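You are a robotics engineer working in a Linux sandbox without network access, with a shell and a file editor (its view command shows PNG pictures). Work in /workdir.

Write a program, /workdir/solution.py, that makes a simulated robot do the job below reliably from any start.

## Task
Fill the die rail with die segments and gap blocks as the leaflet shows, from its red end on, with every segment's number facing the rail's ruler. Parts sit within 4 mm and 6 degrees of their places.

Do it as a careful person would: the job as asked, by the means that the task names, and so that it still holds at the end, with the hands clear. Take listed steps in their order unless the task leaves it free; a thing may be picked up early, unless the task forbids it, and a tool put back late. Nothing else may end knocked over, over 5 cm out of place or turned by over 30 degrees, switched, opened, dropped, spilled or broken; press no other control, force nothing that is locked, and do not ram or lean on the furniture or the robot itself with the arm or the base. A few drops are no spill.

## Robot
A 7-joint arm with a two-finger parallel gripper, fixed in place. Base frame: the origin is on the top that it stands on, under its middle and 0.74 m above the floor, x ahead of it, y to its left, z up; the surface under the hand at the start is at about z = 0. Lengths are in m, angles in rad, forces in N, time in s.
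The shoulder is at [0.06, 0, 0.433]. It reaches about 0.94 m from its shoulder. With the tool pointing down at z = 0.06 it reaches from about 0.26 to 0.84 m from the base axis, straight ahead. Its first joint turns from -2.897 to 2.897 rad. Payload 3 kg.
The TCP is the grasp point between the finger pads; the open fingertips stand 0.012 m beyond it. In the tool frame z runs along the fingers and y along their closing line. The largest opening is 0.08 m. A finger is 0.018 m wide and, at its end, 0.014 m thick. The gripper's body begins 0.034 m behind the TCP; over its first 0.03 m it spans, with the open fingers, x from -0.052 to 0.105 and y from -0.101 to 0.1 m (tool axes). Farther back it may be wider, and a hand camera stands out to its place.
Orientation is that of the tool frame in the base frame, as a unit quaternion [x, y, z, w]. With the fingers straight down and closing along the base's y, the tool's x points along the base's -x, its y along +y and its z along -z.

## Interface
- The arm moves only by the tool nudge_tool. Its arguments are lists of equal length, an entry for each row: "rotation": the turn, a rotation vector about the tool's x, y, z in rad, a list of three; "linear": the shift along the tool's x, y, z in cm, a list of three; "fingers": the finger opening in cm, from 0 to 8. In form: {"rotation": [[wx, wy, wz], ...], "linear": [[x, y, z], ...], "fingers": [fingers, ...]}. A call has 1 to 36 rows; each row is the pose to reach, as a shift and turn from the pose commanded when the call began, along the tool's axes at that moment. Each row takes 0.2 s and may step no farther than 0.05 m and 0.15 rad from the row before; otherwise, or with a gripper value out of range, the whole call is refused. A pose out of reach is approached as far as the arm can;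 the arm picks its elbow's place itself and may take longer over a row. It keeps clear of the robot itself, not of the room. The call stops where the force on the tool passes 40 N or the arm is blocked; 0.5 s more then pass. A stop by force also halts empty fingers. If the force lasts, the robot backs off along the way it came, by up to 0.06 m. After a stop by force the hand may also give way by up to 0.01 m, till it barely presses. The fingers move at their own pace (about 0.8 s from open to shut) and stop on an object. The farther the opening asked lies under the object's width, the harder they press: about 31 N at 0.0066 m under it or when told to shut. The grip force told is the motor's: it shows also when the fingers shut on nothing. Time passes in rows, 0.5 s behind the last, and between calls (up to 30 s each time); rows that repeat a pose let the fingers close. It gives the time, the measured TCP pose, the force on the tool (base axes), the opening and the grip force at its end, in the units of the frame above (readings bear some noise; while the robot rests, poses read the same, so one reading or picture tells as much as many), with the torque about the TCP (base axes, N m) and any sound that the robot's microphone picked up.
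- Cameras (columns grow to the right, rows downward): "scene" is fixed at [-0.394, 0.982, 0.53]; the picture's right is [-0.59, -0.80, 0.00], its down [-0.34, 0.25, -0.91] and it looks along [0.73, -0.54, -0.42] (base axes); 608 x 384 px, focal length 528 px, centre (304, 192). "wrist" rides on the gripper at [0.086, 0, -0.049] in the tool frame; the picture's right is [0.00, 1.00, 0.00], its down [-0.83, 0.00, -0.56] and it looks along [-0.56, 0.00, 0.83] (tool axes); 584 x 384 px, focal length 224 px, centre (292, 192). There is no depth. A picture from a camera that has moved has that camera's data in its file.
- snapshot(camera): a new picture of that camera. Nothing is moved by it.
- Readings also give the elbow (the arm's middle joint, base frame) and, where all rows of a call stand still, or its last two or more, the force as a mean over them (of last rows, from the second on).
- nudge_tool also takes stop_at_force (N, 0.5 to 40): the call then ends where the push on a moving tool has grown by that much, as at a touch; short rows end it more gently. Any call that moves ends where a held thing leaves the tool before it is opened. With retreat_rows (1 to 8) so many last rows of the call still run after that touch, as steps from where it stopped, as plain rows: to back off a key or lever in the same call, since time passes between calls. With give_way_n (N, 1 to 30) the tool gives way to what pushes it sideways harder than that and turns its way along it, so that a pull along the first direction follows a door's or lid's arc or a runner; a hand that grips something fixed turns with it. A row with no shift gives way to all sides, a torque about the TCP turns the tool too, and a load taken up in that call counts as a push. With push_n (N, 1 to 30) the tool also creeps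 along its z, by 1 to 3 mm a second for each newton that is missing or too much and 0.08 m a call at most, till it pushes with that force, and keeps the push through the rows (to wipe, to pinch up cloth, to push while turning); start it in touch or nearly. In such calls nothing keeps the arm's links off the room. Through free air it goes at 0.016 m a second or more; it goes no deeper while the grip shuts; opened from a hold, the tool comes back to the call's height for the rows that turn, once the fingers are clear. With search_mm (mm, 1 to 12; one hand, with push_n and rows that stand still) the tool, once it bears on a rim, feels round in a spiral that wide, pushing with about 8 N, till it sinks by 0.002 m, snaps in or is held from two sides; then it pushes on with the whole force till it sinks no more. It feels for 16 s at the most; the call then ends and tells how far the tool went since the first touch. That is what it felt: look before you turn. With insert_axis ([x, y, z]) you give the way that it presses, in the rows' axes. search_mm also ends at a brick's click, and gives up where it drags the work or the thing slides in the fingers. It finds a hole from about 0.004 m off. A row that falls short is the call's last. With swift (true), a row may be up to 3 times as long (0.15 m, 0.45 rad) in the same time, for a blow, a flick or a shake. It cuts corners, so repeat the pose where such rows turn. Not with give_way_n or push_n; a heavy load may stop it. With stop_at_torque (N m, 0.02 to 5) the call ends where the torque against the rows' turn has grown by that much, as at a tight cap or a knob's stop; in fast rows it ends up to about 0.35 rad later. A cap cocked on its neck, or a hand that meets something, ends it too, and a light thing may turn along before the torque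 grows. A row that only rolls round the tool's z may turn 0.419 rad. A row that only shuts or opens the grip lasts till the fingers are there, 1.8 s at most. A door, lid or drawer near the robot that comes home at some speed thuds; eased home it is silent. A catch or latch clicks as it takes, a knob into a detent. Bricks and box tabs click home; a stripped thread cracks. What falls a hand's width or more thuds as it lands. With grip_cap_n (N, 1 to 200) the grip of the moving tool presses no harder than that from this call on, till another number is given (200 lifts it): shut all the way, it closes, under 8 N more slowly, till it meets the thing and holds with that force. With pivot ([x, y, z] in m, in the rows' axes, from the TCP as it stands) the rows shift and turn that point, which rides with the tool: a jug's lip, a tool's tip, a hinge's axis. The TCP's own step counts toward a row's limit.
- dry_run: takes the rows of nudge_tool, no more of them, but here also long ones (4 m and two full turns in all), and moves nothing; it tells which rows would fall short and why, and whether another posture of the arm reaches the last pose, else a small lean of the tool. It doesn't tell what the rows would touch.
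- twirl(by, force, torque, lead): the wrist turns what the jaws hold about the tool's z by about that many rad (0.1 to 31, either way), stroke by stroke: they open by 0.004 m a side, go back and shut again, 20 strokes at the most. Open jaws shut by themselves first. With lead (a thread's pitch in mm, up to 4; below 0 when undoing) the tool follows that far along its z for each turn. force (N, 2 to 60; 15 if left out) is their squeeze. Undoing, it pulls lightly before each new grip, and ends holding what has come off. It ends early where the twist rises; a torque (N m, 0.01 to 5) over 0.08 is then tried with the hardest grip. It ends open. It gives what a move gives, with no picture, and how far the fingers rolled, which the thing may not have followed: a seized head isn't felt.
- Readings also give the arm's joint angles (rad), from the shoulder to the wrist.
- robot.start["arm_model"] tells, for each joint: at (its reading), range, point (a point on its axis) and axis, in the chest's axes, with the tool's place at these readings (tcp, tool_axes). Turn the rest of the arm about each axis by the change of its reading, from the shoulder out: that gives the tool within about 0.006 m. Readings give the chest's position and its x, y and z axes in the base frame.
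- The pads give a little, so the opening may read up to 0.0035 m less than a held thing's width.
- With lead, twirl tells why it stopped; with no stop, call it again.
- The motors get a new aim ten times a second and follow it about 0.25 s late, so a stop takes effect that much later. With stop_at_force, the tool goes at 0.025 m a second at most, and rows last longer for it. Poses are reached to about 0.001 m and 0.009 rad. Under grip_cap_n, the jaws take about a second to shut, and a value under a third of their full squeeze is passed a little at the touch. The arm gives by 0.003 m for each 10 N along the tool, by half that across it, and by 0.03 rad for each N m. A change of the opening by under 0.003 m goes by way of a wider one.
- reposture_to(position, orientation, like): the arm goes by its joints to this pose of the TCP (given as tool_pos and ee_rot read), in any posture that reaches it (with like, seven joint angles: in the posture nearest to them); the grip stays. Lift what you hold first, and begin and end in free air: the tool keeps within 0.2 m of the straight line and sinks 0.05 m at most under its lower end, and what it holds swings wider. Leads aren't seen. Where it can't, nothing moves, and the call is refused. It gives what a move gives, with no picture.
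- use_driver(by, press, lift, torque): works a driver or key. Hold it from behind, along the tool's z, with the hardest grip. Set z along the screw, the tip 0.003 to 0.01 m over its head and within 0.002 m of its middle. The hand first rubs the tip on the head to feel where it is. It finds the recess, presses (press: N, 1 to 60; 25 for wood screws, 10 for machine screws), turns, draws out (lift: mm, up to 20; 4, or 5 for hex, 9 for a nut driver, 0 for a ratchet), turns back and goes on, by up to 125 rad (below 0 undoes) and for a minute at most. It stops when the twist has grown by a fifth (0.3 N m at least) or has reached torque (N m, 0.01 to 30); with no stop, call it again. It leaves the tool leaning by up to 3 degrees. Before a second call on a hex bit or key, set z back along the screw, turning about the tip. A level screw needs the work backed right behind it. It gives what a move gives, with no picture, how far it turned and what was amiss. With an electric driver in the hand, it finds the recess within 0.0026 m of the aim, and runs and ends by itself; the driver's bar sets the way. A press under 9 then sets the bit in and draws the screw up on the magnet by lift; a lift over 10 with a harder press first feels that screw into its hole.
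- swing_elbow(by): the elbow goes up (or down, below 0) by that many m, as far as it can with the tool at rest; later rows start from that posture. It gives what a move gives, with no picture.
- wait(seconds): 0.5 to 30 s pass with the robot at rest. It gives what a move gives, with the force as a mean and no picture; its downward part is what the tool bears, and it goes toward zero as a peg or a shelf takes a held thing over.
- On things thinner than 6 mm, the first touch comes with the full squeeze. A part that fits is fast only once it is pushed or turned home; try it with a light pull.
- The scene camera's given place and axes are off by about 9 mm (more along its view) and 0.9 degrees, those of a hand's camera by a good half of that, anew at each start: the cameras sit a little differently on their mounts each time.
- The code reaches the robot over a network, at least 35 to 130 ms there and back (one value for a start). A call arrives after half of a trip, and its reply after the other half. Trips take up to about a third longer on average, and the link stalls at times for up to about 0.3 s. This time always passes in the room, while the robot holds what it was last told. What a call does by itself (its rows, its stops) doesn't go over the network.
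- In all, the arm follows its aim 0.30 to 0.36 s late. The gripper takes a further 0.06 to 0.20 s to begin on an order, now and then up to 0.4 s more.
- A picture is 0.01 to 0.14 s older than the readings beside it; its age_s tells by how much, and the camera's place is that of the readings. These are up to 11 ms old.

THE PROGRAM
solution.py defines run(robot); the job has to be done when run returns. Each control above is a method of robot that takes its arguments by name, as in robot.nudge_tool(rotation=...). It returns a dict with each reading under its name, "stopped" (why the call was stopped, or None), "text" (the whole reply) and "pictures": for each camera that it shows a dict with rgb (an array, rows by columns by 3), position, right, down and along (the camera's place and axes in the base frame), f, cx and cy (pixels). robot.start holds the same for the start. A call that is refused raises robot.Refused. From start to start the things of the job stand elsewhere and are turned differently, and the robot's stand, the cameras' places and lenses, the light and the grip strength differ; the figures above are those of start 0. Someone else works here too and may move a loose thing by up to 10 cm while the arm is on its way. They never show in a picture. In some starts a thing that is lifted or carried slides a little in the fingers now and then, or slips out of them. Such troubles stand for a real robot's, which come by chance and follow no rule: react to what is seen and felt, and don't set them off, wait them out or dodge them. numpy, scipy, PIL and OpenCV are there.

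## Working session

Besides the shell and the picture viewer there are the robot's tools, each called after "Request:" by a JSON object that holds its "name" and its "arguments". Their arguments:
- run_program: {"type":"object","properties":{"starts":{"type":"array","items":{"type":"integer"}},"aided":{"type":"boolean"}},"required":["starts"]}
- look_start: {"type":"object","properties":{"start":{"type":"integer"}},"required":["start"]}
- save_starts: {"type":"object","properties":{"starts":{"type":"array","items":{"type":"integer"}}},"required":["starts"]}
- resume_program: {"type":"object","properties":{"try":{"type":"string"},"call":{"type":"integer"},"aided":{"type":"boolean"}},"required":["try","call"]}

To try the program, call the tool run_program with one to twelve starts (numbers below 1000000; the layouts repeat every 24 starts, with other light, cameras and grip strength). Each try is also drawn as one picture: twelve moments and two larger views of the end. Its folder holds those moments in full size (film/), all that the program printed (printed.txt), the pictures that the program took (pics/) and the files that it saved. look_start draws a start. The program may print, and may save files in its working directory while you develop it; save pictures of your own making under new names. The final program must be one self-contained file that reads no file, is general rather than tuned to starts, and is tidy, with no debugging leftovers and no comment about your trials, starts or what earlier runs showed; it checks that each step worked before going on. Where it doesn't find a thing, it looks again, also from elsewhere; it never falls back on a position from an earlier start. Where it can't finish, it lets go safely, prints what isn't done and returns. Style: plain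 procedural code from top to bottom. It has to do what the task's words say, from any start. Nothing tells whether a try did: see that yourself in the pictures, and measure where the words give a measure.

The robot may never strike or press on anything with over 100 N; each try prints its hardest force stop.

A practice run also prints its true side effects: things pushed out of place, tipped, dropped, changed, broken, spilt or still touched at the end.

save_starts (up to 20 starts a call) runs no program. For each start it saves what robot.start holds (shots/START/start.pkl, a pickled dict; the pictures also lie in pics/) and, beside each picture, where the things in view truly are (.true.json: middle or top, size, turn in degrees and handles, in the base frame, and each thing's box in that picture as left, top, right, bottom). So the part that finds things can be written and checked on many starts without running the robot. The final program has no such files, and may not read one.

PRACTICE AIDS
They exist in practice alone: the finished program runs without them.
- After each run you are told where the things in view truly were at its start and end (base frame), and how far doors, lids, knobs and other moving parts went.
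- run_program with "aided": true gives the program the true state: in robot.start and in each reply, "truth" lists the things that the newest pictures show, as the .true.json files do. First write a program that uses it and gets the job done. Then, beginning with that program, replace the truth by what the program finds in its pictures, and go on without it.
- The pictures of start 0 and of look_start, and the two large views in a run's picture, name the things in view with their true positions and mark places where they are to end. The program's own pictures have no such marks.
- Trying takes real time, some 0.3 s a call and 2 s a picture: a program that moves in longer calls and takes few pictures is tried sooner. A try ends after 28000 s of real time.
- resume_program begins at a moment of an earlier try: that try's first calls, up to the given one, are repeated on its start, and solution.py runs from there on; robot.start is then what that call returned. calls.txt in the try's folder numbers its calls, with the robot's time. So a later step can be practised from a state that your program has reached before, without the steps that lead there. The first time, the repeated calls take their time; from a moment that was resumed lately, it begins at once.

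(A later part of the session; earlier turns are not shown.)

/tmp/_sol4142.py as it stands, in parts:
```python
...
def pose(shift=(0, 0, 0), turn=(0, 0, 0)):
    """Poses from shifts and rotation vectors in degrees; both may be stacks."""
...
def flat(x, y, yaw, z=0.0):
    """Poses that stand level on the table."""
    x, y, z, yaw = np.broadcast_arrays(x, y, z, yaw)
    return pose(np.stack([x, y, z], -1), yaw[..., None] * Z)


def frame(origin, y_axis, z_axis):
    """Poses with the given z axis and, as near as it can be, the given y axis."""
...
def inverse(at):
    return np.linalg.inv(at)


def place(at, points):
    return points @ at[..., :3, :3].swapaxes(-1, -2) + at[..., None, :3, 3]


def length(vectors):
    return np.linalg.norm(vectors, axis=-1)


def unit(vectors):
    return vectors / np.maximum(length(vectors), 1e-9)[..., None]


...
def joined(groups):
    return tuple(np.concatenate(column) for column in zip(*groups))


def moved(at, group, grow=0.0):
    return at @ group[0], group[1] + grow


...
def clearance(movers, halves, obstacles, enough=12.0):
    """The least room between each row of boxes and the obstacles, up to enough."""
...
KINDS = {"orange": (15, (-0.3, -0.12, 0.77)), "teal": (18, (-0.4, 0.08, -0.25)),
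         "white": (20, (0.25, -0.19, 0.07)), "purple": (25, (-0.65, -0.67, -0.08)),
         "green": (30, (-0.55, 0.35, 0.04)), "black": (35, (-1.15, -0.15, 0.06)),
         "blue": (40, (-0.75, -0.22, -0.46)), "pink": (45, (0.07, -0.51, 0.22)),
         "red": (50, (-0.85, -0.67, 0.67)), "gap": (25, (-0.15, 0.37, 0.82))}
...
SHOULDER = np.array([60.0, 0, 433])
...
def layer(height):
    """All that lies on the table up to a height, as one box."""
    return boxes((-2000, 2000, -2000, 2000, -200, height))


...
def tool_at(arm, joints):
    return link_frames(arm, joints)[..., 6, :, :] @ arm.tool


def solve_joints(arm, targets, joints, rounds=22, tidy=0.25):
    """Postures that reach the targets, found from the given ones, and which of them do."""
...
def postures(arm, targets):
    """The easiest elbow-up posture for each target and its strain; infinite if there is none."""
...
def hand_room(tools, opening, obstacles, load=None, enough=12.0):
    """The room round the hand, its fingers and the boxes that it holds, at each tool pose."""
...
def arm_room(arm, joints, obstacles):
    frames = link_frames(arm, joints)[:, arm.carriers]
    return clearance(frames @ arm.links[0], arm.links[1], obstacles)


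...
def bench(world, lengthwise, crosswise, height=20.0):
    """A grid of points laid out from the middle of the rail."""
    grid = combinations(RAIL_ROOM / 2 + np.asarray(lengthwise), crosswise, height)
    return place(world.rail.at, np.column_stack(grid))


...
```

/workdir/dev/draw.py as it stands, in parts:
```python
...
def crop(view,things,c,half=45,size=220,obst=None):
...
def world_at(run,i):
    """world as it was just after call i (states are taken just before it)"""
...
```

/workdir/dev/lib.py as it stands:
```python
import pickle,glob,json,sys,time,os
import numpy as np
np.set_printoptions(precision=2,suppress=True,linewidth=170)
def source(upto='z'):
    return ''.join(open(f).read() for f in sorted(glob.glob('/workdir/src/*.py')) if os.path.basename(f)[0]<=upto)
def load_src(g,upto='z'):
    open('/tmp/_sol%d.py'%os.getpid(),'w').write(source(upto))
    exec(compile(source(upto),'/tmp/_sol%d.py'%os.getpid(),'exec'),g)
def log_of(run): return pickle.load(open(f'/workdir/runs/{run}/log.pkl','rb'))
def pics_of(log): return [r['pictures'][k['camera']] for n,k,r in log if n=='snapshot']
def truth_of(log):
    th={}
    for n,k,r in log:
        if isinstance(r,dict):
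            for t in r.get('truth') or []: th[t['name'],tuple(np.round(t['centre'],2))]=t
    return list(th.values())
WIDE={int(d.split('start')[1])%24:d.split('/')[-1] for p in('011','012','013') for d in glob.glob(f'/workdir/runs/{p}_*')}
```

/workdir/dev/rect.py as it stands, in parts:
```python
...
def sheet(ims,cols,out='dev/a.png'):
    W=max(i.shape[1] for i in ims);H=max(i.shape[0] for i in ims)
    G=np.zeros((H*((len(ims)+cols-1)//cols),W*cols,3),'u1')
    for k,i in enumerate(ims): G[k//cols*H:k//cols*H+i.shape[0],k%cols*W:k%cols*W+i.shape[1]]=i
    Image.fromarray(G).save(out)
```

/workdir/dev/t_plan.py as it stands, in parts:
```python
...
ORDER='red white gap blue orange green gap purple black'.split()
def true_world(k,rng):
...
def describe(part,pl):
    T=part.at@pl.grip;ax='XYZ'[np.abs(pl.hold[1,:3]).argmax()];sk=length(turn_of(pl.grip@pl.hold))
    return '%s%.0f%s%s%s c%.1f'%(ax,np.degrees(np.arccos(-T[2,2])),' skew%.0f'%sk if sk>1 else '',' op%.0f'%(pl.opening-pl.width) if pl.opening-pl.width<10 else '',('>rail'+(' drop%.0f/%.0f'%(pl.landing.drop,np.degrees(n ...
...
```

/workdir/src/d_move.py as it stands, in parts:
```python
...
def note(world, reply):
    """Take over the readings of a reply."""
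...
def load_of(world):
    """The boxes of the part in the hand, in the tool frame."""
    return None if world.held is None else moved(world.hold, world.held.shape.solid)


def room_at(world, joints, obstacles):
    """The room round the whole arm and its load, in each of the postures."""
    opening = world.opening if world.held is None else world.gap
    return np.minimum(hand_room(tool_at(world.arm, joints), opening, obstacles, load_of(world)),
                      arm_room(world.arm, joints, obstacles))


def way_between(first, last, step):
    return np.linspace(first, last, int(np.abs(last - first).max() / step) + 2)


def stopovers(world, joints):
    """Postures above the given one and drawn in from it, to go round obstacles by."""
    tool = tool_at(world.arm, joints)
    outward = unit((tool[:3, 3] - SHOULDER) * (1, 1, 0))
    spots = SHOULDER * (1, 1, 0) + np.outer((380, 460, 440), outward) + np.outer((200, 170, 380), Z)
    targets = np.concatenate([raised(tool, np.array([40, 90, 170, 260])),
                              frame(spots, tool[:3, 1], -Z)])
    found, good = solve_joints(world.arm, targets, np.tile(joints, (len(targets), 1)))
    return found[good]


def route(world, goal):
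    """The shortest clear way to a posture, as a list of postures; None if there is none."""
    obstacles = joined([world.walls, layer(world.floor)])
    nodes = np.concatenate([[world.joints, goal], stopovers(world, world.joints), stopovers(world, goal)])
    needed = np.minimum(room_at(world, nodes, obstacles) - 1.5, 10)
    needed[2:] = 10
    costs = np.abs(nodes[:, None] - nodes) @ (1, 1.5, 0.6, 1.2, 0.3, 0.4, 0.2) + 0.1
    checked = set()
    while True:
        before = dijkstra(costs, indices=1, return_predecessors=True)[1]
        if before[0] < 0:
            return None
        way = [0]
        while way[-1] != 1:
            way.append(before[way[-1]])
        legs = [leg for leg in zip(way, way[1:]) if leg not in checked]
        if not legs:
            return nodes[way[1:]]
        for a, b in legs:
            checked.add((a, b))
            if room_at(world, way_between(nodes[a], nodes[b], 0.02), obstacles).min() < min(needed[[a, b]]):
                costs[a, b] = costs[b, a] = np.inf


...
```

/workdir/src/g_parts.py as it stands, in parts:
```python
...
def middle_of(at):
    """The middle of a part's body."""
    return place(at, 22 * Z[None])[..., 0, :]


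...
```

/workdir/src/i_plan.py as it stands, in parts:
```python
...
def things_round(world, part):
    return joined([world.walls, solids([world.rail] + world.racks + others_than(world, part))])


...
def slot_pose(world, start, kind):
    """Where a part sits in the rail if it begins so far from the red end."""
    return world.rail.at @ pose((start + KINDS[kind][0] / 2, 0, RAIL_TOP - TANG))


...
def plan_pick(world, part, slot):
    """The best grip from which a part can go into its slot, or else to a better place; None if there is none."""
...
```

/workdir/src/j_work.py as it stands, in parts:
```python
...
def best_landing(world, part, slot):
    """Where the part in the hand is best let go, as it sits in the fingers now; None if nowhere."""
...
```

```bash
cd /workdir && for s in 99 114 103; do echo == $s; sed -n '/^stock/,$p' runs/017_start$s/out.txt | grep -v 'gripped\|lifted\|short.*force on\|at grip' | cut -c1-110 | awk '{printf "%s%s", ($0 ~ /^[0-9r]/ ? "\n" : " |"), $0} END {print ""}' | sed 's/  */ /g' | cut -c1-420; done
```

```text
== 99
 |stock 28 ['white', 'purple', 'green', 'red', 'gap', 'black', 'gap', 'blue', 'pink', 'orange', 'teal']
0 red Y tilt 0 [ 0. 0. 29.] op 46.0 rail 0 cost 0.3 call 86 | confirm red 9.9 red 10.0 shift 0.5 | in hand [ 0.4 0.5 -0.8] [-0.2 0.2 0. ] 0.95 | lowered 4.0 0 [4.5 0.3 0.8] [-0.9 0.7 -4.2] | slid True [ 0.8 -0. 1.2] [ 0. -0.8 -4.1]
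1 white Y tilt 0 [ 3. 0. 35.] op 39.0 rail 0 cost 0.9 call 105 | confirm white 5.8 white 5.7 shift 0.5 | short 18.8 stopped in row 9: the held thing left the tool; the commanded pose is now the measured one call |spot 2.8 [158. 132. 0.] | guess 2 white 6.0 [('white', 5.4)] [162. 136. 22.] 1.0 | guess 3 white 6.1 [('white', 5.1)] [162. 136. 22.] 1.0
1 white Y tilt 0 [ 3. 0. 35.] op 39.0 rail 0 cost 1.1 call 120 | confirm white 5.5 white 5.4 shift 1.0 | in hand [ 0.1 0.8 -0.1] [-0. 0.4 -0.4] 0.93 | lowered 4.0 0 [4. 0. 1.] [ 0.3 0.2 -1. ] | slid True [0.7 0.1 0.6] [-0.6 -0.2 -1.9]
2 gap Y tilt 0 [ 3. -0. 29.] op 46.0 rail 0 cost 1.0 call 135 | confirm gap 6.5 gap 6.5 shift 0.0 | in hand [-1. 0.2 1.6] [-0.2 2.8 0.2] 1.04 | in hand [0.4 0.4 0. ] [-0. -0.3 0.1] 1.04 | lowered 4.0 0 [ 4. -0.3 1. ] [0.5 0. 0. ] | slid True [-0.3 0. 0.7] [-1.1 -0.1 0.2]
3 blue Y tilt 10 [ 0. 0. 31.] op 46.0 rail 0 cost 0.9 call 154 | confirm blue 7.3 red 7.6 shift 0.5 | in hand [-0.2 0.4 -0.7] [-0.3 -0.4 -0.7] 0.88 | lowered 4.0 0 [4.3 0.1 0.2] [-0.3 -0.5 -2.9] | slid True [0.4 0.1 0.1] [ 0.1 -1. -3.2]
4 orange Y tilt 0 [ 3. -0. 27.] op 46.0 rail 0 cost 1.1 call 169 | confirm orange 4.6 orange 4.5 shift 1.0 | in hand [ 0.5 0.5 -0.4] [-0.2 -0.1 0.1] 1.0 | lowered 4.0 0 [ 4.3 -0.2 1. ] [ 0.3 0.3 -1.1] | slid True [1.1 0.2 0.9] [-0.2 -1.7 -1. ]
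5 green Y tilt 0 [ 0. 0. 37.] op 46.0 rail 0 cost 0.7 call 186 | confirm green 6.8 green 7.0 shift 1.0 | in hand [ 1.1 0.4 -0.7] [-0.2 0.1 0.2] 0.92 | lowered 4.0 0 [3.9 0. 0.9] [-0.6 0.4 -2.1] | slid True [ 0.9 -0.1 0.7] [-0.7 -0.5 -3.1]
6 gap Y tilt 0 [-3. 0. 29.] op 46.0 rail 0 cost 1.3 call 200 | confirm gap 6.8 gap 6.8 shift 0.5 |spot 2.3 [452. 174. 0.] | guess 2 orange -2.1 [('orange', -2.3)] [455. 185. 22.] 1.0 | in hand [ 0.2 0.2 -0.6] [-0.2 0.5 0.2] 1.02 | lowered 4.0 0 [-3.8 -0.3 0.7] [-0.5 0.2 0.4] | slid True [0.5 0.1 0.6] [-1.1 -1.1 -0.6]
7 purple Y tilt 10 [ 3. -0. 31.] op 46.0 rail 0 cost 0.9 call 219 | confirm purple 6.7 purple 6.7 shift 0.0 | in hand [-0.6 0.3 -0.8] [ 0.4 -0.6 0. ] 0.97 | lowered 4.0 0 [4.1 0. 1. ] [ 0.2 -0.1 -2.5] | slid True [0.7 0.2 0.8] [-0.6 -0.6 -2.4]
8 black Y tilt 10 [ 0. 0. 31.] op 46.0 rail 0 cost 1.1 call 234 | confirm black 8.7 black 8.6 shift 0.5 | abandon 0.0
restock |spot 2.7 [86. 66. 0.] | guess 2 black 8.2 [('black', 8.1)] [79. 69. 20.] -1.0 | guess 3 black 8.2 [('black', 7.8)] [78. 70. 20.] -1.0 | guess 4 black 8.2 [('black', 8.0)] [78. 70. 20.] -1.0 |spot 1.8 [-118. 102. 0.] | guess 2 pink 8.5 [('red', 6.1)] [-105. 115. 31.] 1.0 |spot 1.3 [566. 102. 0.] | guess 2 teal 3.6 [('white', 2.6)] [564. 115. 31.] 1.0
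8 black X tilt 30 [ 0. 12. 20.] op 42.0 mat 0 cost 11.5 call 297 | confirm black 6.7 black 7.3 shift 0.7 | in hand [-4.1 0.2 2.1] [-0.2 -5.8 0.3] 0.77 | abandon 34.8 |spot 2.8 [ 74. -186. 0.] | guess 2 black 9.2 [('green', 8.6)] [ 87. -179. 16.] 0.0 | guess 3 black 10.1 [('green', 8.5)] [ 87. -181. 16.] 0.0
8 black X tilt 30 [-0. 6. 32.] op 49.0 mat 0 cost 5.6 call 322 | confirm black 10.8 black 10.8 shift 0.8 | in hand [-1.4 0.5 -0.2] [ 0.2 2. -0.3] 1.04 | set down [ 0.4 -1. 0.5] [-0.6 0.2 -2.2] | confirm black 8.3 black 8.3 shift 0.7
8 black Y tilt 10 [-0. 0. 31.] op 46.0 rail 0 cost 1.3 call 343 | confirm black 7.5 black 7.5 shift 1.0 | in hand [ 0.1 0.3 -0.2] [ 0.4 -0. -0.1] 1.0 | lowered 1.5 0 [2.3 0.1 1. ] [ 0.7 -0.6 -3. ] | slid True [ 0. -0.4 0.8] [-1. -1.4 -2.8] |done 93
== 114
 |stock 29 ['blue', 'red', 'gap', 'gap', 'green', 'purple', 'black', 'white', 'orange', 'pink', 'teal']
0 red Y tilt 0 [-0. 0. 35.] op 39.0 rail 0 cost 0.9 call 82 | confirm red 11.3 red 11.3 shift 0.7 |spot 2.5 [272. 60. 0.] | guess 2 orange -1.1 [('teal', -1.2)] [296. 65. 20.] -1.0 | in hand [ 0.6 -0.2 -1.2] [-0.2 -0.2 0.2] 0.83 | lowered 4.0 0 [ 3.9 -0.4 0.6] [-0.9 2.2 -4.2] | slid True [ 0.1 -0.1 0.4] [ 0.2 -0.1 -4.3]
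1 white Y tilt 0 [ 3. 0. 29.] op 46.0 rail 0 cost 0.3 call 101 | confirm white 5.4 white 5.4 shift 0.6 | in hand [-0.6 -0. -0.2] [ 0.2 0.2 -0.1] 0.86 | lowered 4.0 0 [4.3 0.4 8.2] [-0.8 0.1 -1.9] | lowered 4.0 1.3 [2.8 0.6 8.4] [ 0.6 2. -0.8] | lowered 4.0 -1.3 [ 4.8 -0.9 0.7] [-1.1 -0.5 -2.1] | slid True [-0.1 -0.8 0.8] [-0.1 -1.1 -1.9]
2 gap Y tilt 0 [-3. -0. 29.] op 46.0 rail 0 cost 1.0 call 121 | confirm gap 6.8 gap 6.8 shift 0.9 | in hand [ 0.6 -0.2 -1.4] [-0.2 -0. -0.2] 1.04 | lowered 4.0 0 [-4.4 0.5 6.6] [ 0.4 -0.5 -0.5] | lowered 4.0 1.3 [-2.9 -1.3 8.8] [0. 0.6 0.6] | lowered 4.0 -1.3 [-4.5 0.8 0.1] [ 1. -0.7 0.3] | slid True [-0. 0.9 -0.1] [-0.8 -0.4 0. ]
3 blue Y tilt 0 [ 0. 0. 29.] op 46.0 rail 0 cost 0.3 call 140 | confirm blue 8.0 blue 8.1 shift 0.0 | in hand [-0.3 -0.1 -1.3] [-0.3 -0.3 0.3] 0.86 | lowered 4.0 0 [ 4. -0.7 0.7] [ 0.7 0.2 -3.2] | slid True [-1.3 -0.4 0.3] [-0.1 0.7 -3.8]
4 orange Y tilt 0 [ 7. 0. 29.] op 46.0 rail 0 cost 1.4 call 154 | confirm orange 4.1 orange 4.1 shift 0.0 | in hand [-0.1 -0.2 -1.7] [-0.6 -1.1 0.2] 0.88 | lowered 4.0 0 [ 4.2 -0.9 6.5] [-0.4 0.4 -2.2] | lowered 4.0 1.3 [ 3.9 2.5 11.1] [ 0. -0.6 -0.1] | lowered 4.0 -1.3 [ 3.8 -1.1 0.9] [ 0.5 -2.8 -0.3] | slid True [-0.6 -1. 0.8] [-1.2 -1.1 -1.6]
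5 green Y tilt 0 [ 0. 0. 37.] op 46.0 rail 0 cost 0.8 call 177 | confirm green 6.3 green 6.2 shift 1.0 | in hand [-0.9 -0. -1.5] [-0.5 -0.8 0.5] 0.9 | lowered 4.0 0 [ 3.7 -0.7 0.9] [-0.2 1.7 -1.2] | slid True [-1.4 -0.7 1.3] [-1.6 0.9 -2.2]
6 gap Y tilt 10 [ 3. 0. 29.] op 46.0 rail 0 cost 1.8 call 191 | confirm gap 6.8 gap 6.8 shift 0.5 | in hand [ 0.8 -0.3 -0.5] [-0.4 0.8 0.4] 1.04 | lowered 4.0 0 [ 3.7 -0.3 1.2] [0.6 0.6 0.9] | slid True [-1.8 -0.4 0.8] [-0.1 -0.2 -0.2]
7 purple Y tilt 0 [ 3. -0. 29.] op 46.0 rail 0 cost 0.6 call 209 | confirm purple -5.0 white -1.2 shift 1.0 |spot 2.8 [218. 216. 0.] | guess 2 purple 7.9 [('green', 6.3)] [224. 211. 16.] 0.0
7 purple X tilt 0 [-0. 2. 22.] op 39.0 mat 0 cost 7.2 call 216 | confirm purple 9.9 purple 9.9 shift 1.0 | in hand [-0.9 -0.1 -0.8] [ 0.5 -0.6 0. ] 0.99 | set down [ 0.6 0.1 -0.4] [ 0.2 -0.7 -1.8] | confirm purple 8.9 purple 9.0 shift 1.5
7 purple X tilt 30 [ 0. 6. 32.] op 39.0 mat 0 cost 7.6 call 230 | confirm purple 8.8 purple 8.8 shift 0.3 | in hand [-2.2 0. 1.2] [ 0. 3.9 -0.2] 1.0 | in hand [ 1. 0.2 -0.6] [ 0.1 0.7 -0. ] 1.01 | set down [-0.6 -0.3 -2.1] [-0.2 0.2 -2.2] | confirm purple 6.1 purple 6.2 shift 1.8
7 purple Y tilt 0 [ 3. -0. 29.] op 46.0 rail 0 cost 0.6 call 248 | confirm purple 4.9 purple 5.2 shift 1.5 | in hand [ 0.7 0.2 -0.7] [ 0.2 -0.9 -0.2] 0.86 | lowered 4.0 0 [ 3.5 -0.3 7.9] [-0.5 0.4 -1.8] | lowered 4.0 1.3 [4.9 0.5 9.1] [ 0.8 -0.8 -0.9] | lowered 4.0 -1.3 [ 3.7 -0.5 0.6] [-0.2 2.6 -2. ] | slid True [-0.9 -0.6 0.4] [-1.2 0.9 -2.7]
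8 black Y tilt 0 [ 0. 0. 29.] op 46.0 rail 0 cost 1.0 call 269 | confirm black 7.0 black 7.0 shift 1.0 |spot 2.4 [338. 162. 0.] | guess 2 orange -0.6 [('teal', -0.6)] [346. 137. 8.] 0.0 | in hand [ 0.7 -0.4 -0.9] [ 0.4 -0.1 0.2] 0.82 | lowered 1.5 0 [ 0.8 -0.5 6.8] [-0.5 1.4 -3.6] | lowered 1.5 1.3 [1.6 1.2 9.4] [ 0.2 1.8 -2.4] | lowered 1.5 -1.3 [ 2. -0.8 1.7] [-1.2 0.6 -3.3] | slid True [-0.9 -0.7 1.9] [-1.2 -0.3 -
== 103
 |stock 27 ['purple', 'white', 'blue', 'gap', 'gap', 'black', 'green', 'orange', 'pink', 'red', 'teal']
0 red Y tilt 0 [ 0. 0. 29.] op 46.0 rail 0 cost 0.3 call 93 | confirm red 13.2 red 13.2 shift 1.0 | in hand [-0.7 0.5 -1.2] [ 0.3 -0.3 -0.1] 0.87 | lowered 4.0 0 [4.3 0.3 6.7] [-1.5 -0.6 -4.1] | lowered 4.0 1.3 [4.1 0.5 7.1] [-2.5 -0.8 -2.8] | lowered 4.0 -1.3 [ 3.3 -1.2 8.6] [-0.2 -0.4 -3.6] | lowered 4.0 2.6 [4.4 1.9 9.1] [-2.5 -0.2 -2.5] | lowered 4.0 -2.6 [ 3.8 -0.7 7.9] [-0.1 0. -3.8] | in hand [-0.9 0.5 -0.9] [
0 red Y tilt 0 [ 0. 0. 29.] op 46.0 rail 0 cost 0.3 call 124 | confirm red 10.5 red 10.6 shift 0.7 | in hand [-1. 0.3 -1.5] [-0. -0.4 0.1] 0.88 | lowered 4.0 0 [3.7 0.5 0.6] [ 0.5 -0.1 -4. ] | slid True [1.5 0. 0. ] [ 0.8 -1.2 -5.5]
1 white X tilt 40 [ 0. 12. 30.] op 34.0 mat 0 cost 6.5 call 137 | confirm white 5.5 white 5.4 shift 0.5 | in hand [-0.3 0.1 -0.1] [ 0.3 -3.8 -0.2] 1.02 | in hand [ 0.5 -0. 0. ] [ 0. 1. -0.1] 1.0 | set down [ 0.4 0. -1. ] [-0.1 1.2 0.4] | confirm white 4.0 white 5.2 shift 0.0 |spot 2.8 [ 8. -114. 0.] | guess 2 white 5.5 [('white', 5.0)] [ 11. -113. 22.] 1.0 | guess 3 white 5.2 [('white', 4.5)] [ 12. -113. 22.] 1.0
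1 white Y tilt 0 [ 3. 0. 29.] op 46.0 rail 0 cost 0.3 call 157 | confirm white 5.4 white 5.3 shift 0.7 | in hand [ 0.7 0.6 -0.7] [ 0.5 -0.3 -0.1] 0.87 | lowered 4.0 0 [4.5 0.1 1.5] [ 2.6 0. -0.8] | slid True [0.9 0.5 1.2] [ 0.1 -0.6 -1.7]
2 gap Y tilt 0 [ 3. 0. 29.] op 46.0 rail 0 cost 1.0 call 172 | confirm gap 6.8 gap 6.9 shift 1.3 |spot 2.5 [500. 168. 0.] | guess 2 orange -1.8 [('white', -1.8)] [516. 157. 22.] 1.0 | in hand [-0.5 0.1 -1.2] [ 0.1 -0. 0.2] 1.03 | lowered 4.0 0 [4.2 0.2 1.6] [-0.3 0.8 -0.1] | slid True [0.5 0.3 0.1] [-0.4 -2.4 -0.5]
3 blue Y tilt 0 [ 0. 0. 29.] op 46.0 rail 0 cost 0.2 call 199 | no route
3 blue Y tilt 0 [ 0. 0. 29.] op 46.0 rail 0 cost 0.2 call 200 | no route
3 blue Y tilt 0 [ 0. 0. 35.] op 46.0 rail 0 cost 0.4 call 201 | confirm blue 9.2 blue 9.3 shift 0.5 |spot 2.4 [464. 150. 0.] | guess 2 orange 0.1 [('orange', 0.1)] [467. 130. 8.] 0.0 | in hand [ 0.7 0.3 -1.1] [ 0.2 -0.2 0.3] 0.94 | lowered 4.0 0 [ 4.3 -0.2 0.4] [ 3. 0. -2.9] | slid True [ 1.3 -0.3 0.4] [ 1.9 -1.7 -3.3]
4 orange Y tilt 0 [ 7. 0. 29.] op 46.0 rail 0 cost 1.3 call 224 | confirm orange 4.5 orange 4.5 shift 1.1 | in hand [ 0.4 0.9 -0.8] [ 0.4 -0.4 -1.1] 0.92 | lowered 4.0 0 [ 3.9 0.2 -0.3] [ 0.3 -0.4 -1. ] | slid True [1.1 0. 0.5] [ 0.4 -0.9 -1.8]
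5 green Y tilt 40 [-7. 0. 45.] op 60.0 rail 4 cost 6.0 call 242 | confirm green 5.9 green 6.0 shift 0.5 |spot 2.3 [542. 120. 0.] | guess 2 teal 0.4 [('teal', 0.3)] [549. 130. 9.] 0.0 | in hand [-0.4 0.7 -1.3] [-0.1 0.8 -0.2] 0.95 | lowered 4.0 0 [ 3.9 -0.1 0.4] [ 0. -0.5 -2.2] | slid True [ 0.5 -0. 0.4] [-0.3 -0.6 -3. ]
6 gap X tilt 30 [ 0. 3. 21.] op 39.0 mat 0 cost 3.8 call 263 | confirm gap 5.1 gap 5.0 shift 0.9 | in hand [-1.2 -0. -1. ] [ 0.3 0. -0.1] 1.06 | set down [ 0. 0.5 -0. ] [0.3 0.4 0.6] | confirm gap 5.7 gap 5.7 shift 2.2
6 gap Y tilt 0 [ 3. 0. 29.] op 46.0 rail 0 cost 1.4 call 281 | confirm gap 6.5 gap 6.5 shift 1.0 | in hand [ 0.2 0.5 -0.9] [0.1 0.4 0.1] 1.04 | lowered 4.0 0 [3.7 0.4 0.2] [-0.7 0. -0.3] | slid True [ 1.2 -0.1 0.2] [ 0.4 -0.4 0. ]
7 purple Y tilt 10 [ 0. -0. 39.] op 39.0 rail 0 cost 2.0 call 298 | confirm purple 6.3 purple 6.2 shift 1.0 | in hand [-0.1 0.4 -0.8] [ 0.6 -0.7 -0.1] 0.98 | lowered 4.0 0 [ 4. -0.3 0.6] [-0.5 -0.6 -2.1] | slid True [ 0.4 -0.1 0.9] [ 0.2 -0.1 -2. ]
8 black Y tilt 20 [ 0. 0. 31.] op 46.0 rail 0 cost 1.2 call 313 | confirm black 8.3 black 8.5 shift 1.6 | in hand [ 0.3 0.4 -0.9] [-0. -0.1 0. ] 0.77 | lowered 1.5 0 [ 0.6 -0.3 0.8] [-0.4 0.5 -3.6] | slid True [ 0.2 -0.2 1.2] [-0.3 -1.2 -2.7] |done 73
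```

```bash
cd /workdir && cat > dev/t_r.py <<'E'
import sys;sys.path.insert(0,'dev')
from lib import *
load_src(globals());exec(open('dev/draw.py').read())
def show(w,goal):
    ob=joined([w.walls,layer(w.floor)])
    nodes=np.concatenate([[w.joints,goal],stopovers(w,w.joints),stopovers(w,goal)])
    T=tool_at(w.arm,nodes);op=w.opening if w.held is None else w.gap
    for j,t in zip(nodes,T): print(j,place(inverse(w.rail.at),t[None,:3,3])[0].round(),t[:3,2],'walls %.1f floor %.1f arm %.1f'%(hand_room(t[None],op,w.walls,load_of(w))[0],hand_room(t[None],op,layer(66),load_of(w))[0],arm_room(w.arm,j[None],ob)[0]))
    M=np.array([[room_at(w,way_between(a,b,.02),ob).min() for b in nodes] for a in nodes]);print(M.round().astype(int))
w=world_at('017_start102',168);w.width=40;w.opening=0
print(w.log[168][0],w.held and w.held.kind,w.gap)
w=world_at('017_start102',167);w.held=[p for p in w.parts if p.kind=='blue'][0];w.hold=world_at('017_start102',168).hold;w.width=40;w.opening=0
print([(i,w.log[i][0]) for i in range(160,170)],w.gap)
l=best_landing(w,w.held,None);show(w,l.above)
E
python dev/t_r.py
```

```text
nudge_tool blue 39.699999999999996
[(160, 'snapshot'), (161, 'nudge_tool'), (162, 'reposture_to'), (163, 'reposture_to'), (164, 'reposture_to'), (165, 'snapshot'), (166, 'nudge_tool'), (167, 'nudge_tool'), (168, 'nudge_tool'), (169, 'nudge_tool')] 39.699999999999996
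[-0.78  0.79  0.34  2.45  0.53  0.68  0.22] [556. 239.  22.] [-0.27  0.72 -0.64] walls 12.0 floor -65.8 arm -2.0
[ 1.74  0.76  0.05  1.79  0.11  1.28 -3.  ] [  53. -184.  117.] [ 0.   -0.64 -0.77] walls 12.0 floor 12.0 arm 12.0
[-0.7   0.64  0.29  2.51  0.62  0.77  0.19] [556. 239.  62.] [-0.27  0.72 -0.64] walls 12.0 floor -25.8 arm 12.0
[-0.61  0.46  0.22  2.58  0.67  0.9   0.19] [556. 239. 112.] [-0.27  0.72 -0.64] walls 12.0 floor 12.0 arm 12.0
[-0.5   0.18  0.11  2.65  0.66  1.09  0.27] [556. 239. 192.] [-0.27  0.72 -0.64] walls 12.0 floor 12.0 arm 12.0
[-0.48 -0.1   0.06  2.67  0.6   1.32  0.4 ] [556. 239. 282.] [-0.27  0.72 -0.64] walls 12.0 floor 12.0 arm 12.0
[-0.13  0.03  0.06  2.79 -0.01  0.32  1.14] [562. 324. 200.] [-0. -0. -1.] walls 12.0 floor 12.0 arm 12.0
[-0.07  0.29  0.    2.52 -0.    0.33  1.13] [568. 403. 170.] [-0. -0. -1.] walls -66.5 floor 12.0 arm -24.1
[-0.18 -0.26  0.1   2.49  0.03  0.9   1.11] [567. 384. 380.] [-0. -0. -1.] walls -46.5 floor 12.0 arm -5.5
[ 1.75  0.68  0.03  1.82  0.12  1.34 -3.  ] [  53. -184.  157.] [ 0.   -0.64 -0.77] walls 12.0 floor 12.0 arm 12.0
[ 1.76  0.58  0.03  1.83  0.12  1.42 -2.99] [  53. -184.  207.] [ 0.   -0.64 -0.77] walls 12.0 floor 12.0 arm 12.0
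[ 1.76  0.45  0.02  1.81  0.13  1.57 -2.98] [  53. -184.  287.] [ 0.   -0.64 -0.77] walls 12.0 floor 12.0 arm 12.0
[ 1.76  0.34  0.02  1.73  0.13  1.76 -2.96] [  53. -184.  377.] [ 0.   -0.64 -0.77] walls 12.0 floor 12.0 arm 12.0
[ 1.83  0.03  0.    2.79 -0.    0.32 -2.88] [ 167. -153.  200.] [ 0. -0. -1.] walls 12.0 floor 12.0 arm -9.3
[ 1.84  0.29 -0.    2.52  0.    0.33 -2.88] [  90. -174.  170.] [-0. -0. -1.] walls 12.0 floor 12.0 arm -9.8
[ 1.82 -0.26  0.01  2.5   0.    0.9  -2.88] [ 109. -169.  380.] [-0. -0. -1.] walls 12.0 floor 12.0 arm -9.8
[[ -66 -129  -66  -66  -66  -66  -66  -66  -66 -119 -113 -110 -113  -66  -76  -66]
 [-129   12 -109  -89  -77  -77  -57 -104  -63   12   12   12   12   -9  -10  -10]
 [ -66 -109  -26  -26  -26  -26  -26  -66  -50 -102  -98  -95 -100  -35  -63  -49]
 [ -66  -89  -26   12   12   12   12  -66  -47  -84  -79  -85  -95  -18  -46  -41]
 [ -66  -77  -26   12   12   12   12  -66  -47  -76  -76  -78  -85   -9  -24  -30]
 [ -66  -77  -26   12   12   12   12  -66  -47  -74  -72  -71  -74   -9  -23  -19]
 [ -66  -57  -26   12   12   12   12  -66  -47  -51  -44  -38  -34  -18  -28  -21]
 [ -66 -104  -66  -66  -66  -66  -66  -66  -73  -96  -84  -70  -76  -66  -67  -66]
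 [ -66  -63  -50  -47  -47  -47  -47  -73  -47  -59  -56  -52  -52  -47  -47  -47]
 [-119   12 -102  -84  -76  -74  -51  -96  -59   12   12   12   12   -9  -10  -10]
 [-113   12  -98  -79  -76  -72  -44  -84  -56   12   12   12   12   -9  -10  -10]
 [-110   12  -95  -85  -78  -71  -38  -70  -52   12   12   12   12   -9  -10  -10]
 [-113   12 -100  -95  -85  -74  -34  -76  -52   12   12   12   12   -9  -10  -10]
 [ -66   -9  -35  -18   -9   -9  -18  -66  -47   -9   -9   -9   -9   -9  -10  -10]
 [ -76  -10  -63  -46  -24  -23  -28  -67  -47  -10  -10  -10  -10  -10  -10  -10]
 [ -66  -10  -49  -41  -30  -19  -21  -66  -47  -10  -10  -10  -10  -10  -10  -10]]
```

```bash
cd /workdir && python - <<'E'
s=open('src/d_move.py').read()
old=s[s.index('def stopovers'):s.index('    costs = np.abs(nodes')]
new='''def stopovers(world, goal):
    """Postures to go round obstacles by: up and back from both ends of a way, and drawn in all along it."""
    seeds, targets = [], []
    for index, joints in enumerate(np.linspace(world.joints, goal, 6)):
        tool = tool_at(world.arm, joints)
        outward = unit((tool[:3, 3] - SHOULDER) * (1, 1, 0))
        spots = SHOULDER * (1, 1, 0) + np.outer((370, 460, 440), outward) + np.outer((200, 170, 380), Z)
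        targets += list(frame(spots, tool[:3, 1], -Z))
        if index in (0, 5):
            shifts = np.array([(40, 0), (110, 0), (240, 0), (25, -50), (60, -130)]) @ [Z, outward]
            targets += list(pose(shifts) @ tool) + list(tool @ pose(np.outer((-50, -130), Z)))
        seeds += [joints] * (len(targets) - len(seeds))
    found, good = solve_joints(world.arm, np.array(targets), np.array(seeds))
    return found[good]


def route(world, goal):
    """The shortest clear way to a posture, as a list of postures; None if there is none."""
    obstacles = joined([world.walls, layer(world.floor)])
    nodes = np.concatenate([[world.joints, goal], stopovers(world, goal)])
    needed = np.minimum(room_at(world, nodes, obstacles) - 3, 8)
    useful = (needed > 5) | (np.arange(len(nodes)) < 2)
    nodes, needed = nodes[useful], needed[useful]
'''
s=s.replace(old,new)
open('src/d_move.py','w').write(s)
E
cat dev/t_plan.py
cat > dev/t_r.py <<'E'
import sys;sys.path.insert(0,'dev')
from lib import *
load_src(globals());exec(open('dev/draw.py').read())
w=world_at('017_start102',169);hold=w.hold
log=w.log;i=[j for j in range(165,172) if log[j][0]=='nudge_tool'];print([(j,log[j][2]['tool_pos'],log[j][2]['finger_gap']) for j in i])
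note(w,log[168][2]);w.width=40;w.opening=0
l=best_landing(w,w.held,None);t=time.time();print(route(w,l.above),time.time()-t)
w=world_at('017_start103',199);w.failed_grips=[];p=[p for p in w.parts if p.kind=='blue'][0]
pl=plan_pick(w,p,slot_pose(w,95,'blue'));w.opening=pl.opening;t=time.time();print(w.joints,route(w,pl.above),pl.above,time.time()-t)
E
python dev/t_r.py
```

```text
from lib import *
load_src(globals());exec(open('dev/draw.py').read())
ORDER='red white gap blue orange green gap purple black'.split()
def true_world(k,rng):
    log=log_of(WIDE[k]);tr=true_fixtures(log);w=SimpleNamespace(arm=arm_from(log[0][2]),held=None,opening=80.,floor=PARTS_TOP)
    if tr is None or tr[3] is None: return None
    w.rail=SimpleNamespace(shape=RAIL,at=tr[0]);w.racks=[SimpleNamespace(shape=RACK,at=a) for a in tr[1:3]];w.leaflet=SimpleNamespace(shape=LEAFLET,at=tr[3]);set_walls(w)
    w.parts=[]
    for t in truth_of(log):
        if t['name']=='leaflet': continue
        p=true_part(t,rng.choice([-1,1]));
        if all(length(p.at[:3,3]-q.at[:3,3])>1 and (p.kind!=q.kind or p.kind=='gap') for q in w.parts): w.parts.append(new_part(p.kind,p.at))
    note(w,log[0][2]);return w
def describe(part,pl):
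    T=part.at@pl.grip;ax='XYZ'[np.abs(pl.hold[1,:3]).argmax()];sk=length(turn_of(pl.grip@pl.hold))
    return '%s%.0f%s%s%s c%.1f'%(ax,np.degrees(np.arccos(-T[2,2])),' skew%.0f'%sk if sk>1 else '',' op%.0f'%(pl.opening-pl.width) if pl.opening-pl.width<10 else '',('>rail'+(' drop%.0f/%.0f'%(pl.landing.drop,np.degrees(np.arccos(min(pl.landing.at[2,2],1)))) if pl.landing.drop else '')) if pl.landing.slot is not None else ('>up' if pl.landing.at[2,2]>.9 else '>lie'),pl.cost)
if __name__=='__main__':
  for k in eval(sys.argv[1]):
    rng=np.random.default_rng(k);w=true_world(k,rng)
    if w is None: print(k,'no truth');continue
    start=0;done=[];out=[];t0=time.time()
    for kind in ORDER:
        c=[p for p in w.parts if p.kind==kind and not any(p is d for d in done)]
        if not c: out.append(kind+' missing');start+=KINDS[kind][0];continue
        part=c[0];slot=slot_pose(w,start,kind);steps=[]
        for _ in range(4):
            pl=plan_pick(w,part,slot)
            if pl is None: steps.append('NONE');break
            steps.append(describe(part,pl));part.at=pl.landing.at;part.moves+=1
            if pl.landing.slot is not None: break
        part.at=slot;done.append(part);start+=KINDS[kind][0]
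        if len(steps)>1 or 'NONE' in steps or pl.cost>1.8: out.append(kind+': '+', '.join(steps))
    print(k,'%.0fs'%(time.time()-t0),' | '.join(out),flush=True)
[(166, [0.3535, -0.0217, 0.0218], 0.0543), (167, [0.3535, -0.0216, 0.0218], 0.0397), (168, [0.3538, -0.0221, 0.1018], 0.0397), (169, [0.3532, -0.0225, 0.0219], 0.0397), (170, [0.3532, -0.0224, 0.0219], 0.0541), (171, [0.354, -0.0216, 0.1286], 0.0541)]
None 0.7875454425811768
[ 1.42  0.41  0.01  2.65 -0.04  0.08 -0.1 ] [[ 0.21 -0.24  0.    2.95 -0.    0.43  1.21]
 [ 0.21  0.33 -0.    2.87 -0.   -0.06  1.21]] [ 0.21  0.33 -0.    2.87 -0.   -0.06  1.21] 0.14646387100219727
```

```bash
cd /workdir && cat >> dev/t_r.py <<'E'
w=world_at('017_start102',169);note(w,w.log[168][2]);w.width=40;w.opening=0;goal=l.above
ob=joined([w.walls,layer(w.floor)]);nodes=np.concatenate([[w.joints,goal],stopovers(w,goal)]);T=tool_at(w.arm,nodes)
for j,t in zip(nodes,T): print(j,t[:3,3].round(),t[:3,2],'walls %.1f floor %.1f'%(hand_room(t[None],w.gap,w.walls,load_of(w))[0],hand_room(t[None],w.gap,layer(66),load_of(w))[0]),[int(arm_room(w.arm,j[None],(ob[0][k:k+1],ob[1][k:k+1]))[0]) for k in range(len(ob[0]))])
print(w.walls[0][:,:3,3],w.walls[1])
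E
python dev/t_r.py | tail -n +5
```

```text
[-0.83  0.52  0.41  2.58  0.55  0.81  0.27] [354. -22. 102.] [-0.27  0.72 -0.64] walls 12.0 floor 12.0 [12, 12, 12, 12, 12, 12, 12, 12, 12]
[ 1.74  0.76  0.05  1.79  0.11  1.28 -3.  ] [-69. 481. 117.] [ 0.   -0.64 -0.77] walls 12.0 floor 12.0 [12, 12, 12, 12, 12, 12, 12, 12, 12]
[-0.15  0.01  0.08  2.82 -0.    0.31  1.14] [429. -28. 200.] [-0. -0. -1.] walls 12.0 floor 12.0 [12, 12, 12, 12, 12, 12, 12, 12, 12]
[-0.12  0.29  0.04  2.52 -0.03  0.33  1.16] [519. -35. 170.] [ 0. -0. -1.] walls -66.4 floor 12.0 [12, 12, 12, 12, 12, 12, 12, -22, 12]
[-0.2  -0.26  0.12  2.49  0.04  0.91  1.1 ] [499. -33. 380.] [-0. -0. -1.] walls -46.5 floor 12.0 [12, 12, 12, 12, 12, 12, 12, -5, 12]
[-0.55  0.35  0.17  2.61  0.68  0.97  0.21] [354. -22. 142.] [-0.27  0.72 -0.64] walls 12.0 floor 12.0 [12, 12, 12, 12, 12, 12, 12, 12, 12]
[-0.49  0.11  0.09  2.66  0.65  1.14  0.3 ] [354. -22. 212.] [-0.27  0.72 -0.64] walls 12.0 floor 12.0 [12, 12, 12, 12, 12, 12, 12, 12, 12]
[-0.49 -0.25  0.05  2.64  0.57  1.48  0.48] [354. -22. 342.] [-0.27  0.72 -0.64] walls 12.0 floor 12.0 [12, 12, 12, 12, 12, 12, 12, 12, 12]
[-0.6   0.34  0.18  2.73  0.7   0.89  0.12] [304. -18. 127.] [-0.27  0.72 -0.64] walls 12.0 floor 12.0 [12, 12, 12, 12, 12, 12, 12, 12, 12]
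[-0.6   0.1   0.08  2.97  0.65  0.92  0.06] [225. -12. 162.] [-0.27  0.72 -0.64] walls -3.2 floor 12.0 [12, 12, 12, 12, 12, 12, 12, 12, 12]
[-0.63  0.41  0.16  2.52  0.59  1.    0.22] [368. -58. 134.] [-0.27  0.72 -0.64] walls 12.0 floor 12.0 [12, 12, 12, 12, 12, 12, 12, 12, 12]
[-0.67  0.33  0.1   2.41  0.48  1.2   0.27] [ 389. -115.  186.] [-0.27  0.72 -0.64] walls 12.0 floor 12.0 [12, 12, 12, 12, 12, 12, 12, -6, 12]
[ 0.24  0.01  0.05  2.82 -0.    0.31  0.5 ] [414. 108. 200.] [-0. -0. -1.] walls 12.0 floor 12.0 [12, 12, 12, 12, 12, 12, 12, 12, 12]
[ 0.28  0.29  0.01  2.52 -0.01  0.33  0.51] [500. 134. 170.] [ 0. -0. -1.] walls -35.8 floor 12.0 [12, 12, 12, 12, 12, 12, 12, -17, 12]
[ 0.21 -0.26  0.09  2.5   0.03  0.9   0.48] [481. 128. 380.] [-0.  0. -1.] walls 12.0 floor 12.0 [12, 12, 12, 12, 12, 12, 12, 3, 12]
[ 0.63  0.01  0.04  2.82 -0.    0.31 -0.42] [350. 230. 200.] [ 0. -0. -1.] walls 12.0 floor 12.0 [12, 12, 12, 12, 12, 12, 12, 12, 12]
[ 0.66  0.29  0.01  2.52 -0.01  0.33 -0.42] [420. 286. 170.] [ 0. -0. -1.] walls -48.0 floor 12.0 [12, 12, 12, 12, 12, 12, 12, 12, 12]
[ 0.61 -0.26  0.06  2.5   0.02  0.9  -0.44] [404. 274. 380.] [-0.  0. -1.] walls 12.0 floor 12.0 [12, 12, 12, 12, 12, 12, 12, 12, 12]
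[ 1.03  0.01  0.03  2.82 -0.    0.31 -1.46] [243. 321. 200.] [ 0. -0. -1.] walls 12.0 floor 12.0 [12, 12, 12, 12, 12, 12, 12, 12, 12]
[ 1.04  0.29  0.01  2.52 -0.01  0.33 -1.45] [288. 400. 170.] [ 0. -0. -1.] walls 12.0 floor 12.0 [12, 12, 12, 12, 12, 12, 12, 12, 12]
[ 1.01 -0.26  0.04  2.5   0.01  0.9  -1.47] [278. 382. 380.] [-0.  0. -1.] walls 12.0 floor 12.0 [12, 12, 12, 12, 12, 12, 12, 12, 12]
[ 1.42  0.01  0.02  2.82 -0.    0.31 -2.23] [108. 367. 200.] [ 0. -0. -1.] walls 12.0 floor 12.0 [12, 12, 12, 12, 12, 12, 12, 12, 12]
[ 1.43  0.29  0.01  2.52 -0.    0.33 -2.23] [120. 456. 170.] [ 0. -0. -1.] walls 12.0 floor 12.0 [12, 12, 12, 12, 12, 12, 12, 12, 12]
[ 1.42 -0.26  0.02  2.5   0.01  0.9  -2.24] [118. 436. 380.] [-0.  0. -1.] walls 12.0 floor 12.0 [12, 12, 12, 12, 12, 12, 12, 12, 12]
[ 1.83  0.01  0.    2.82 -0.    0.31 -2.88] [-36. 357. 200.] [ 0. -0. -1.] walls 12.0 floor 12.0 [12, 12, 12, 12, -9, 12, 12, 12, 12]
[ 1.84  0.29 -0.    2.52  0.    0.33 -2.88] [-59. 444. 170.] [-0. -0. -1.] walls 12.0 floor 12.0 [12, 12, 12, 12, -9, 12, 12, 12, 12]
[ 1.82 -0.26  0.01  2.5   0.    0.9  -2.88] [-54. 425. 380.] [-0. -0. -1.] walls 12.0 floor 12.0 [12, 12, 12, 12, -9, 12, 12, 12, 12]
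[ 1.75  0.68  0.03  1.82  0.12  1.34 -3.  ] [-69. 481. 157.] [ 0.   -0.64 -0.77] walls 12.0 floor 12.0 [12, 12, 12, 12, 12, 12, 12, 12, 12]
[ 1.76  0.54  0.03  1.83  0.12  1.45 -2.99] [-69. 481. 227.] [ 0.   -0.64 -0.77] walls 12.0 floor 12.0 [12, 12, 12, 12, 12, 12, 12, 12, 12]
[ 1.76  0.36  0.02  1.76  0.13  1.71 -2.96] [-69. 481. 357.] [ 0.   -0.64 -0.77] walls 12.0 floor 12.0 [12, 12, 12, 12, 12, 12, 12, 12, 12]
[ 1.75  0.6   0.03  2.02  0.12  1.21 -3.02] [-56. 433. 142.] [ 0.   -0.64 -0.77] walls 12.0 floor 12.0 [12, 12, 12, 12, 12, 12, 12, 12, 12]
[ 1.75  0.36  0.02  2.33  0.13  1.15 -3.04] [-35. 356. 177.] [ 0.   -0.64 -0.77] walls 12.0 floor 12.0 [12, 12, 12, 12, 12, 12, 12, 12, 12]
[ 1.74  0.76  0.03  1.67  0.11  1.4  -3.  ] [-69. 513. 156.] [ 0.   -0.64 -0.77] walls 12.0 floor 12.0 [12, 12, 12, 12, 12, 12, 12, 12, 12]
[ 1.73  0.8   0.03  1.41  0.1   1.62 -2.99] [-69. 565. 217.] [ 0.   -0.64 -0.77] walls 12.0 floor 12.0 [12, 12, 12, 12, 12, 12, 12, 12, 12]
[[ -26.     37.5    84.  ]
 [   0.      0.     34.  ]
 [  17.5     0.    170.  ]
 [  60.      0.    370.  ]
 [-165.    165.    800.  ]
 [ 440.82  352.31  134.65]
 [ 462.62  351.13    3.  ]
 [ 656.35  534.89 1000.  ]] [[ 174.   177.5   16. ]
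 [ 110.   110.    34. ]
 [ 117.5   80.    70. ]
 [  70.    75.   130. ]
 [  40.    40.   700. ]
 [ 215.   155.     7.5]
 [ 215.    99.     8. ]
 [2000.   100.  1000. ]]
```

```bash
cd /workdir && cat >> dev/t_r.py <<'E'
k=[0,2,5,6,8,12,15,18,21,22,27,30,31,1];print(k)
print(np.array([[room_at(w,way_between(nodes[a],nodes[b],.02),ob).min() for b in k] for a in k]).round().astype(int))
E
python dev/t_r.py | tail -n 15
```

```text
[0, 2, 5, 6, 8, 12, 15, 18, 21, 22, 27, 30, 31, 1]
[[ 12  12  12  12  12 -13  -2 -20 -22 -60 -90 -76 -47 -94]
 [ 12  12  12  12  12 -15 -13 -10 -11 -23 -46 -34 -19 -52]
 [ 12  12  12  12  12  -9  -2 -10  -9 -48 -77 -60 -38 -79]
 [ 12  12  12  12  12  -2   2  -2  -4 -30 -76 -59 -36 -77]
 [ 12  12  12  12  12  -2   7  -4   1 -38 -63 -47 -19 -68]
 [-13 -15  -9  -2  -2  12  12  12  12  -1 -16  -9   6 -20]
 [ -2 -13  -2   2   7  12  12  12  12  12  12  12  12  12]
 [-20 -10 -10  -2  -4  12  12  12  12  12  12  12  12  12]
 [-22 -11  -9  -4   1  12  12  12  12  12  12  12  12  12]
 [-60 -23 -48 -30 -38  -1  12  12  12  12  12  12  12  12]
 [-90 -46 -77 -76 -63 -16  12  12  12  12  12  12  12  12]
 [-76 -34 -60 -59 -47  -9  12  12  12  12  12  12  12  12]
 [-47 -19 -38 -36 -19   6  12  12  12  12  12  12  12  12]
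 [-94 -52 -79 -77 -68 -20  12  12  12  12  12  12  12  12]]
```

```bash
cd /workdir && python - <<'E'
s=open('src/d_move.py').read()
s=s.replace("np.outer((370, 460, 440), outward) + np.outer((200, 170, 380), Z)","np.outer((310, 370, 460, 370), outward) + np.outer((250, 180, 170, 420), Z)")
open('src/d_move.py','w').write(s)
E
cat > dev/t_plan2.py <<'E'
import sys;sys.argv+=['']*0
from t_plan import *
def perturb(w,part,rng):
    for _ in range(200):
        a=rng.uniform(0,6.3);r=rng.uniform(30,100);rest=part.shape.rests[rng.choice(8,p=[.25,.25,.25,.07,.07,.03,.03,.05])]
        at=flat(part.at[0,3]+r*np.cos(a),part.at[1,3]+r*np.sin(a),rng.uniform(0,360))@rest
        b=moved(at,part.shape.solid)
        if clearance(b[0][None],b[1],things_round(w,part))[0]>3: part.at=at;return
def go(w,goal):
    t=time.time();r=route(w,goal);w.joints=goal;w.slow=max(w.slow,time.time()-t);return '' if r is not None else ' NOROUTE'
for k in eval(sys.argv[1]):
    rng=np.random.default_rng(k);w=true_world(k%24,rng)
    if w is None: continue
    w.failed_grips=[];w.slow=0;start=0;done=[];out=[];t0=time.time();n=0
    w.joints=postures(w.arm,frame(bench(w,0,0,250)[0],w.rail.at[:3,1],-Z)[None])[0][0]
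    for kind in ORDER:
        c=[p for p in w.parts if p.kind==kind and not any(p is d for d in done)]
        if not c: start+=KINDS[kind][0];continue
        part=c[0];slot=slot_pose(w,start,kind);steps=[]
        if rng.random()<.5: perturb(w,part,rng)
        where=place(inverse(w.rail.at),middle_of(part.at)[None])[0].round(),part.at[2,:3].round(1),int(length(part.at[:2,3]))
        for _ in range(5):
            pl=plan_pick(w,part,slot);n+=1
            if pl is None: steps.append('NONE');break
            w.held=None;w.opening=pl.opening;a=go(w,pl.above);w.held,w.hold,w.gap=part,pl.hold,pl.width;b=go(w,pl.landing.above)
            steps.append(describe(part,pl)+a+b.lower());part.at=pl.landing.at;part.moves+=1
            if pl.landing.slot is not None: break
        part.at=slot;done.append(part);start+=KINDS[kind][0]
        if len(steps)>3 or 'NO' in ''.join(steps).upper(): out.append(kind+str(where).replace('array','')+': '+', '.join(steps))
    print(k,'%.0fs'%(time.time()-t0),n,'slow %.1f'%w.slow,' | '.join(out),flush=True)
E
cd dev; export OMP_NUM_THREADS=1 OPENBLAS_NUM_THREADS=1; cd ..; (timeout 560 python dev/t_plan2.py 'range(0,12)' > /tmp/p1 2>&1 &  timeout 560 python dev/t_plan2.py 'range(12,24)' > /tmp/p2 2>&1; wait); cat /tmp/p1 /tmp/p2
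```

```text
0 13s 12 slow 0.4 
1 39s 20 slow 0.3 
2 35s 18 slow 0.8 
3 25s 14 slow 0.5 
4 28s 13 slow 0.6 
5 20s 14 slow 0.4 red(([-198.,  222.,   20.]), ([ 0.,  0., -1.]), 810): NONE
6 28s 16 slow 0.3 
7 12s 10 slow 0.4 
8 40s 18 slow 0.4 
9 39s 17 slow 0.2 blue(([370.,  43.,  16.]), ([ 0., -1.,  0.]), 286): X20 op7>lie c9.7, X0>lie c10.2, X50>up c11.7, Y0>rail c0.2
10 46s 18 slow 0.2 
11 19s 12 slow 0.2 
12 30s 15 slow 0.3 
13 20s 14 slow 0.3 
14 18s 13 slow 0.2 
15 31s 17 slow 0.1 
16 26s 15 slow 0.2 
17 41s 18 slow 0.6 gap(([386.,  43.,  16.]), ([0., 1., 0.]), 297): X20>lie c9.8, X0>lie c10.3, X30>up c11.8, Y0>rail c1.0
18 29s 13 slow 0.1 
19 39s 16 slow 0.8 
20 37s 17 slow 0.6 purple(([-48., 251.,  16.]), ([ 0., -1.,  0.]), 728): X20>lie c8.1 NOROUTE, X0>lie c10.2, X30>up c10.5, Y0>rail c0.5
21 38s 19 slow 0.3 
22 32s 14 slow 0.1 purple(([-192.,  240.,   16.]), ([ 0., -1.,  0.]), 911): NONE
23 26s 13 slow 0.5 orange(([-220.,  295.,   20.]), ([ 0.,  0., -1.]), 902): NONE
```

```bash
cd /workdir && cat > dev/t_rail.py <<'E'
import sys;sys.path.insert(0,'dev')
from lib import *
from rect import sheet
load_src(globals());exec(open('dev/draw.py').read())
ims=[]
for run in('017_start99','017_start114','017_start103'):
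    log=log_of(run);n=len(log)-1;w=world_at(run,n)
    last=max(i for i,e in enumerate(log) if e[0]=='nudge_tool');k=sum(e[0]=='snapshot' for e in log[last:]);print(run,k)
    for v in w.views[-k:][:3]:
        ims.append(crop(v,[],bench(w,0,0,50)[0],150,460))
sheet(ims,3)
E
python dev/t_rail.py
```

```text
017_start99 4
017_start114 5
017_start103 4
```

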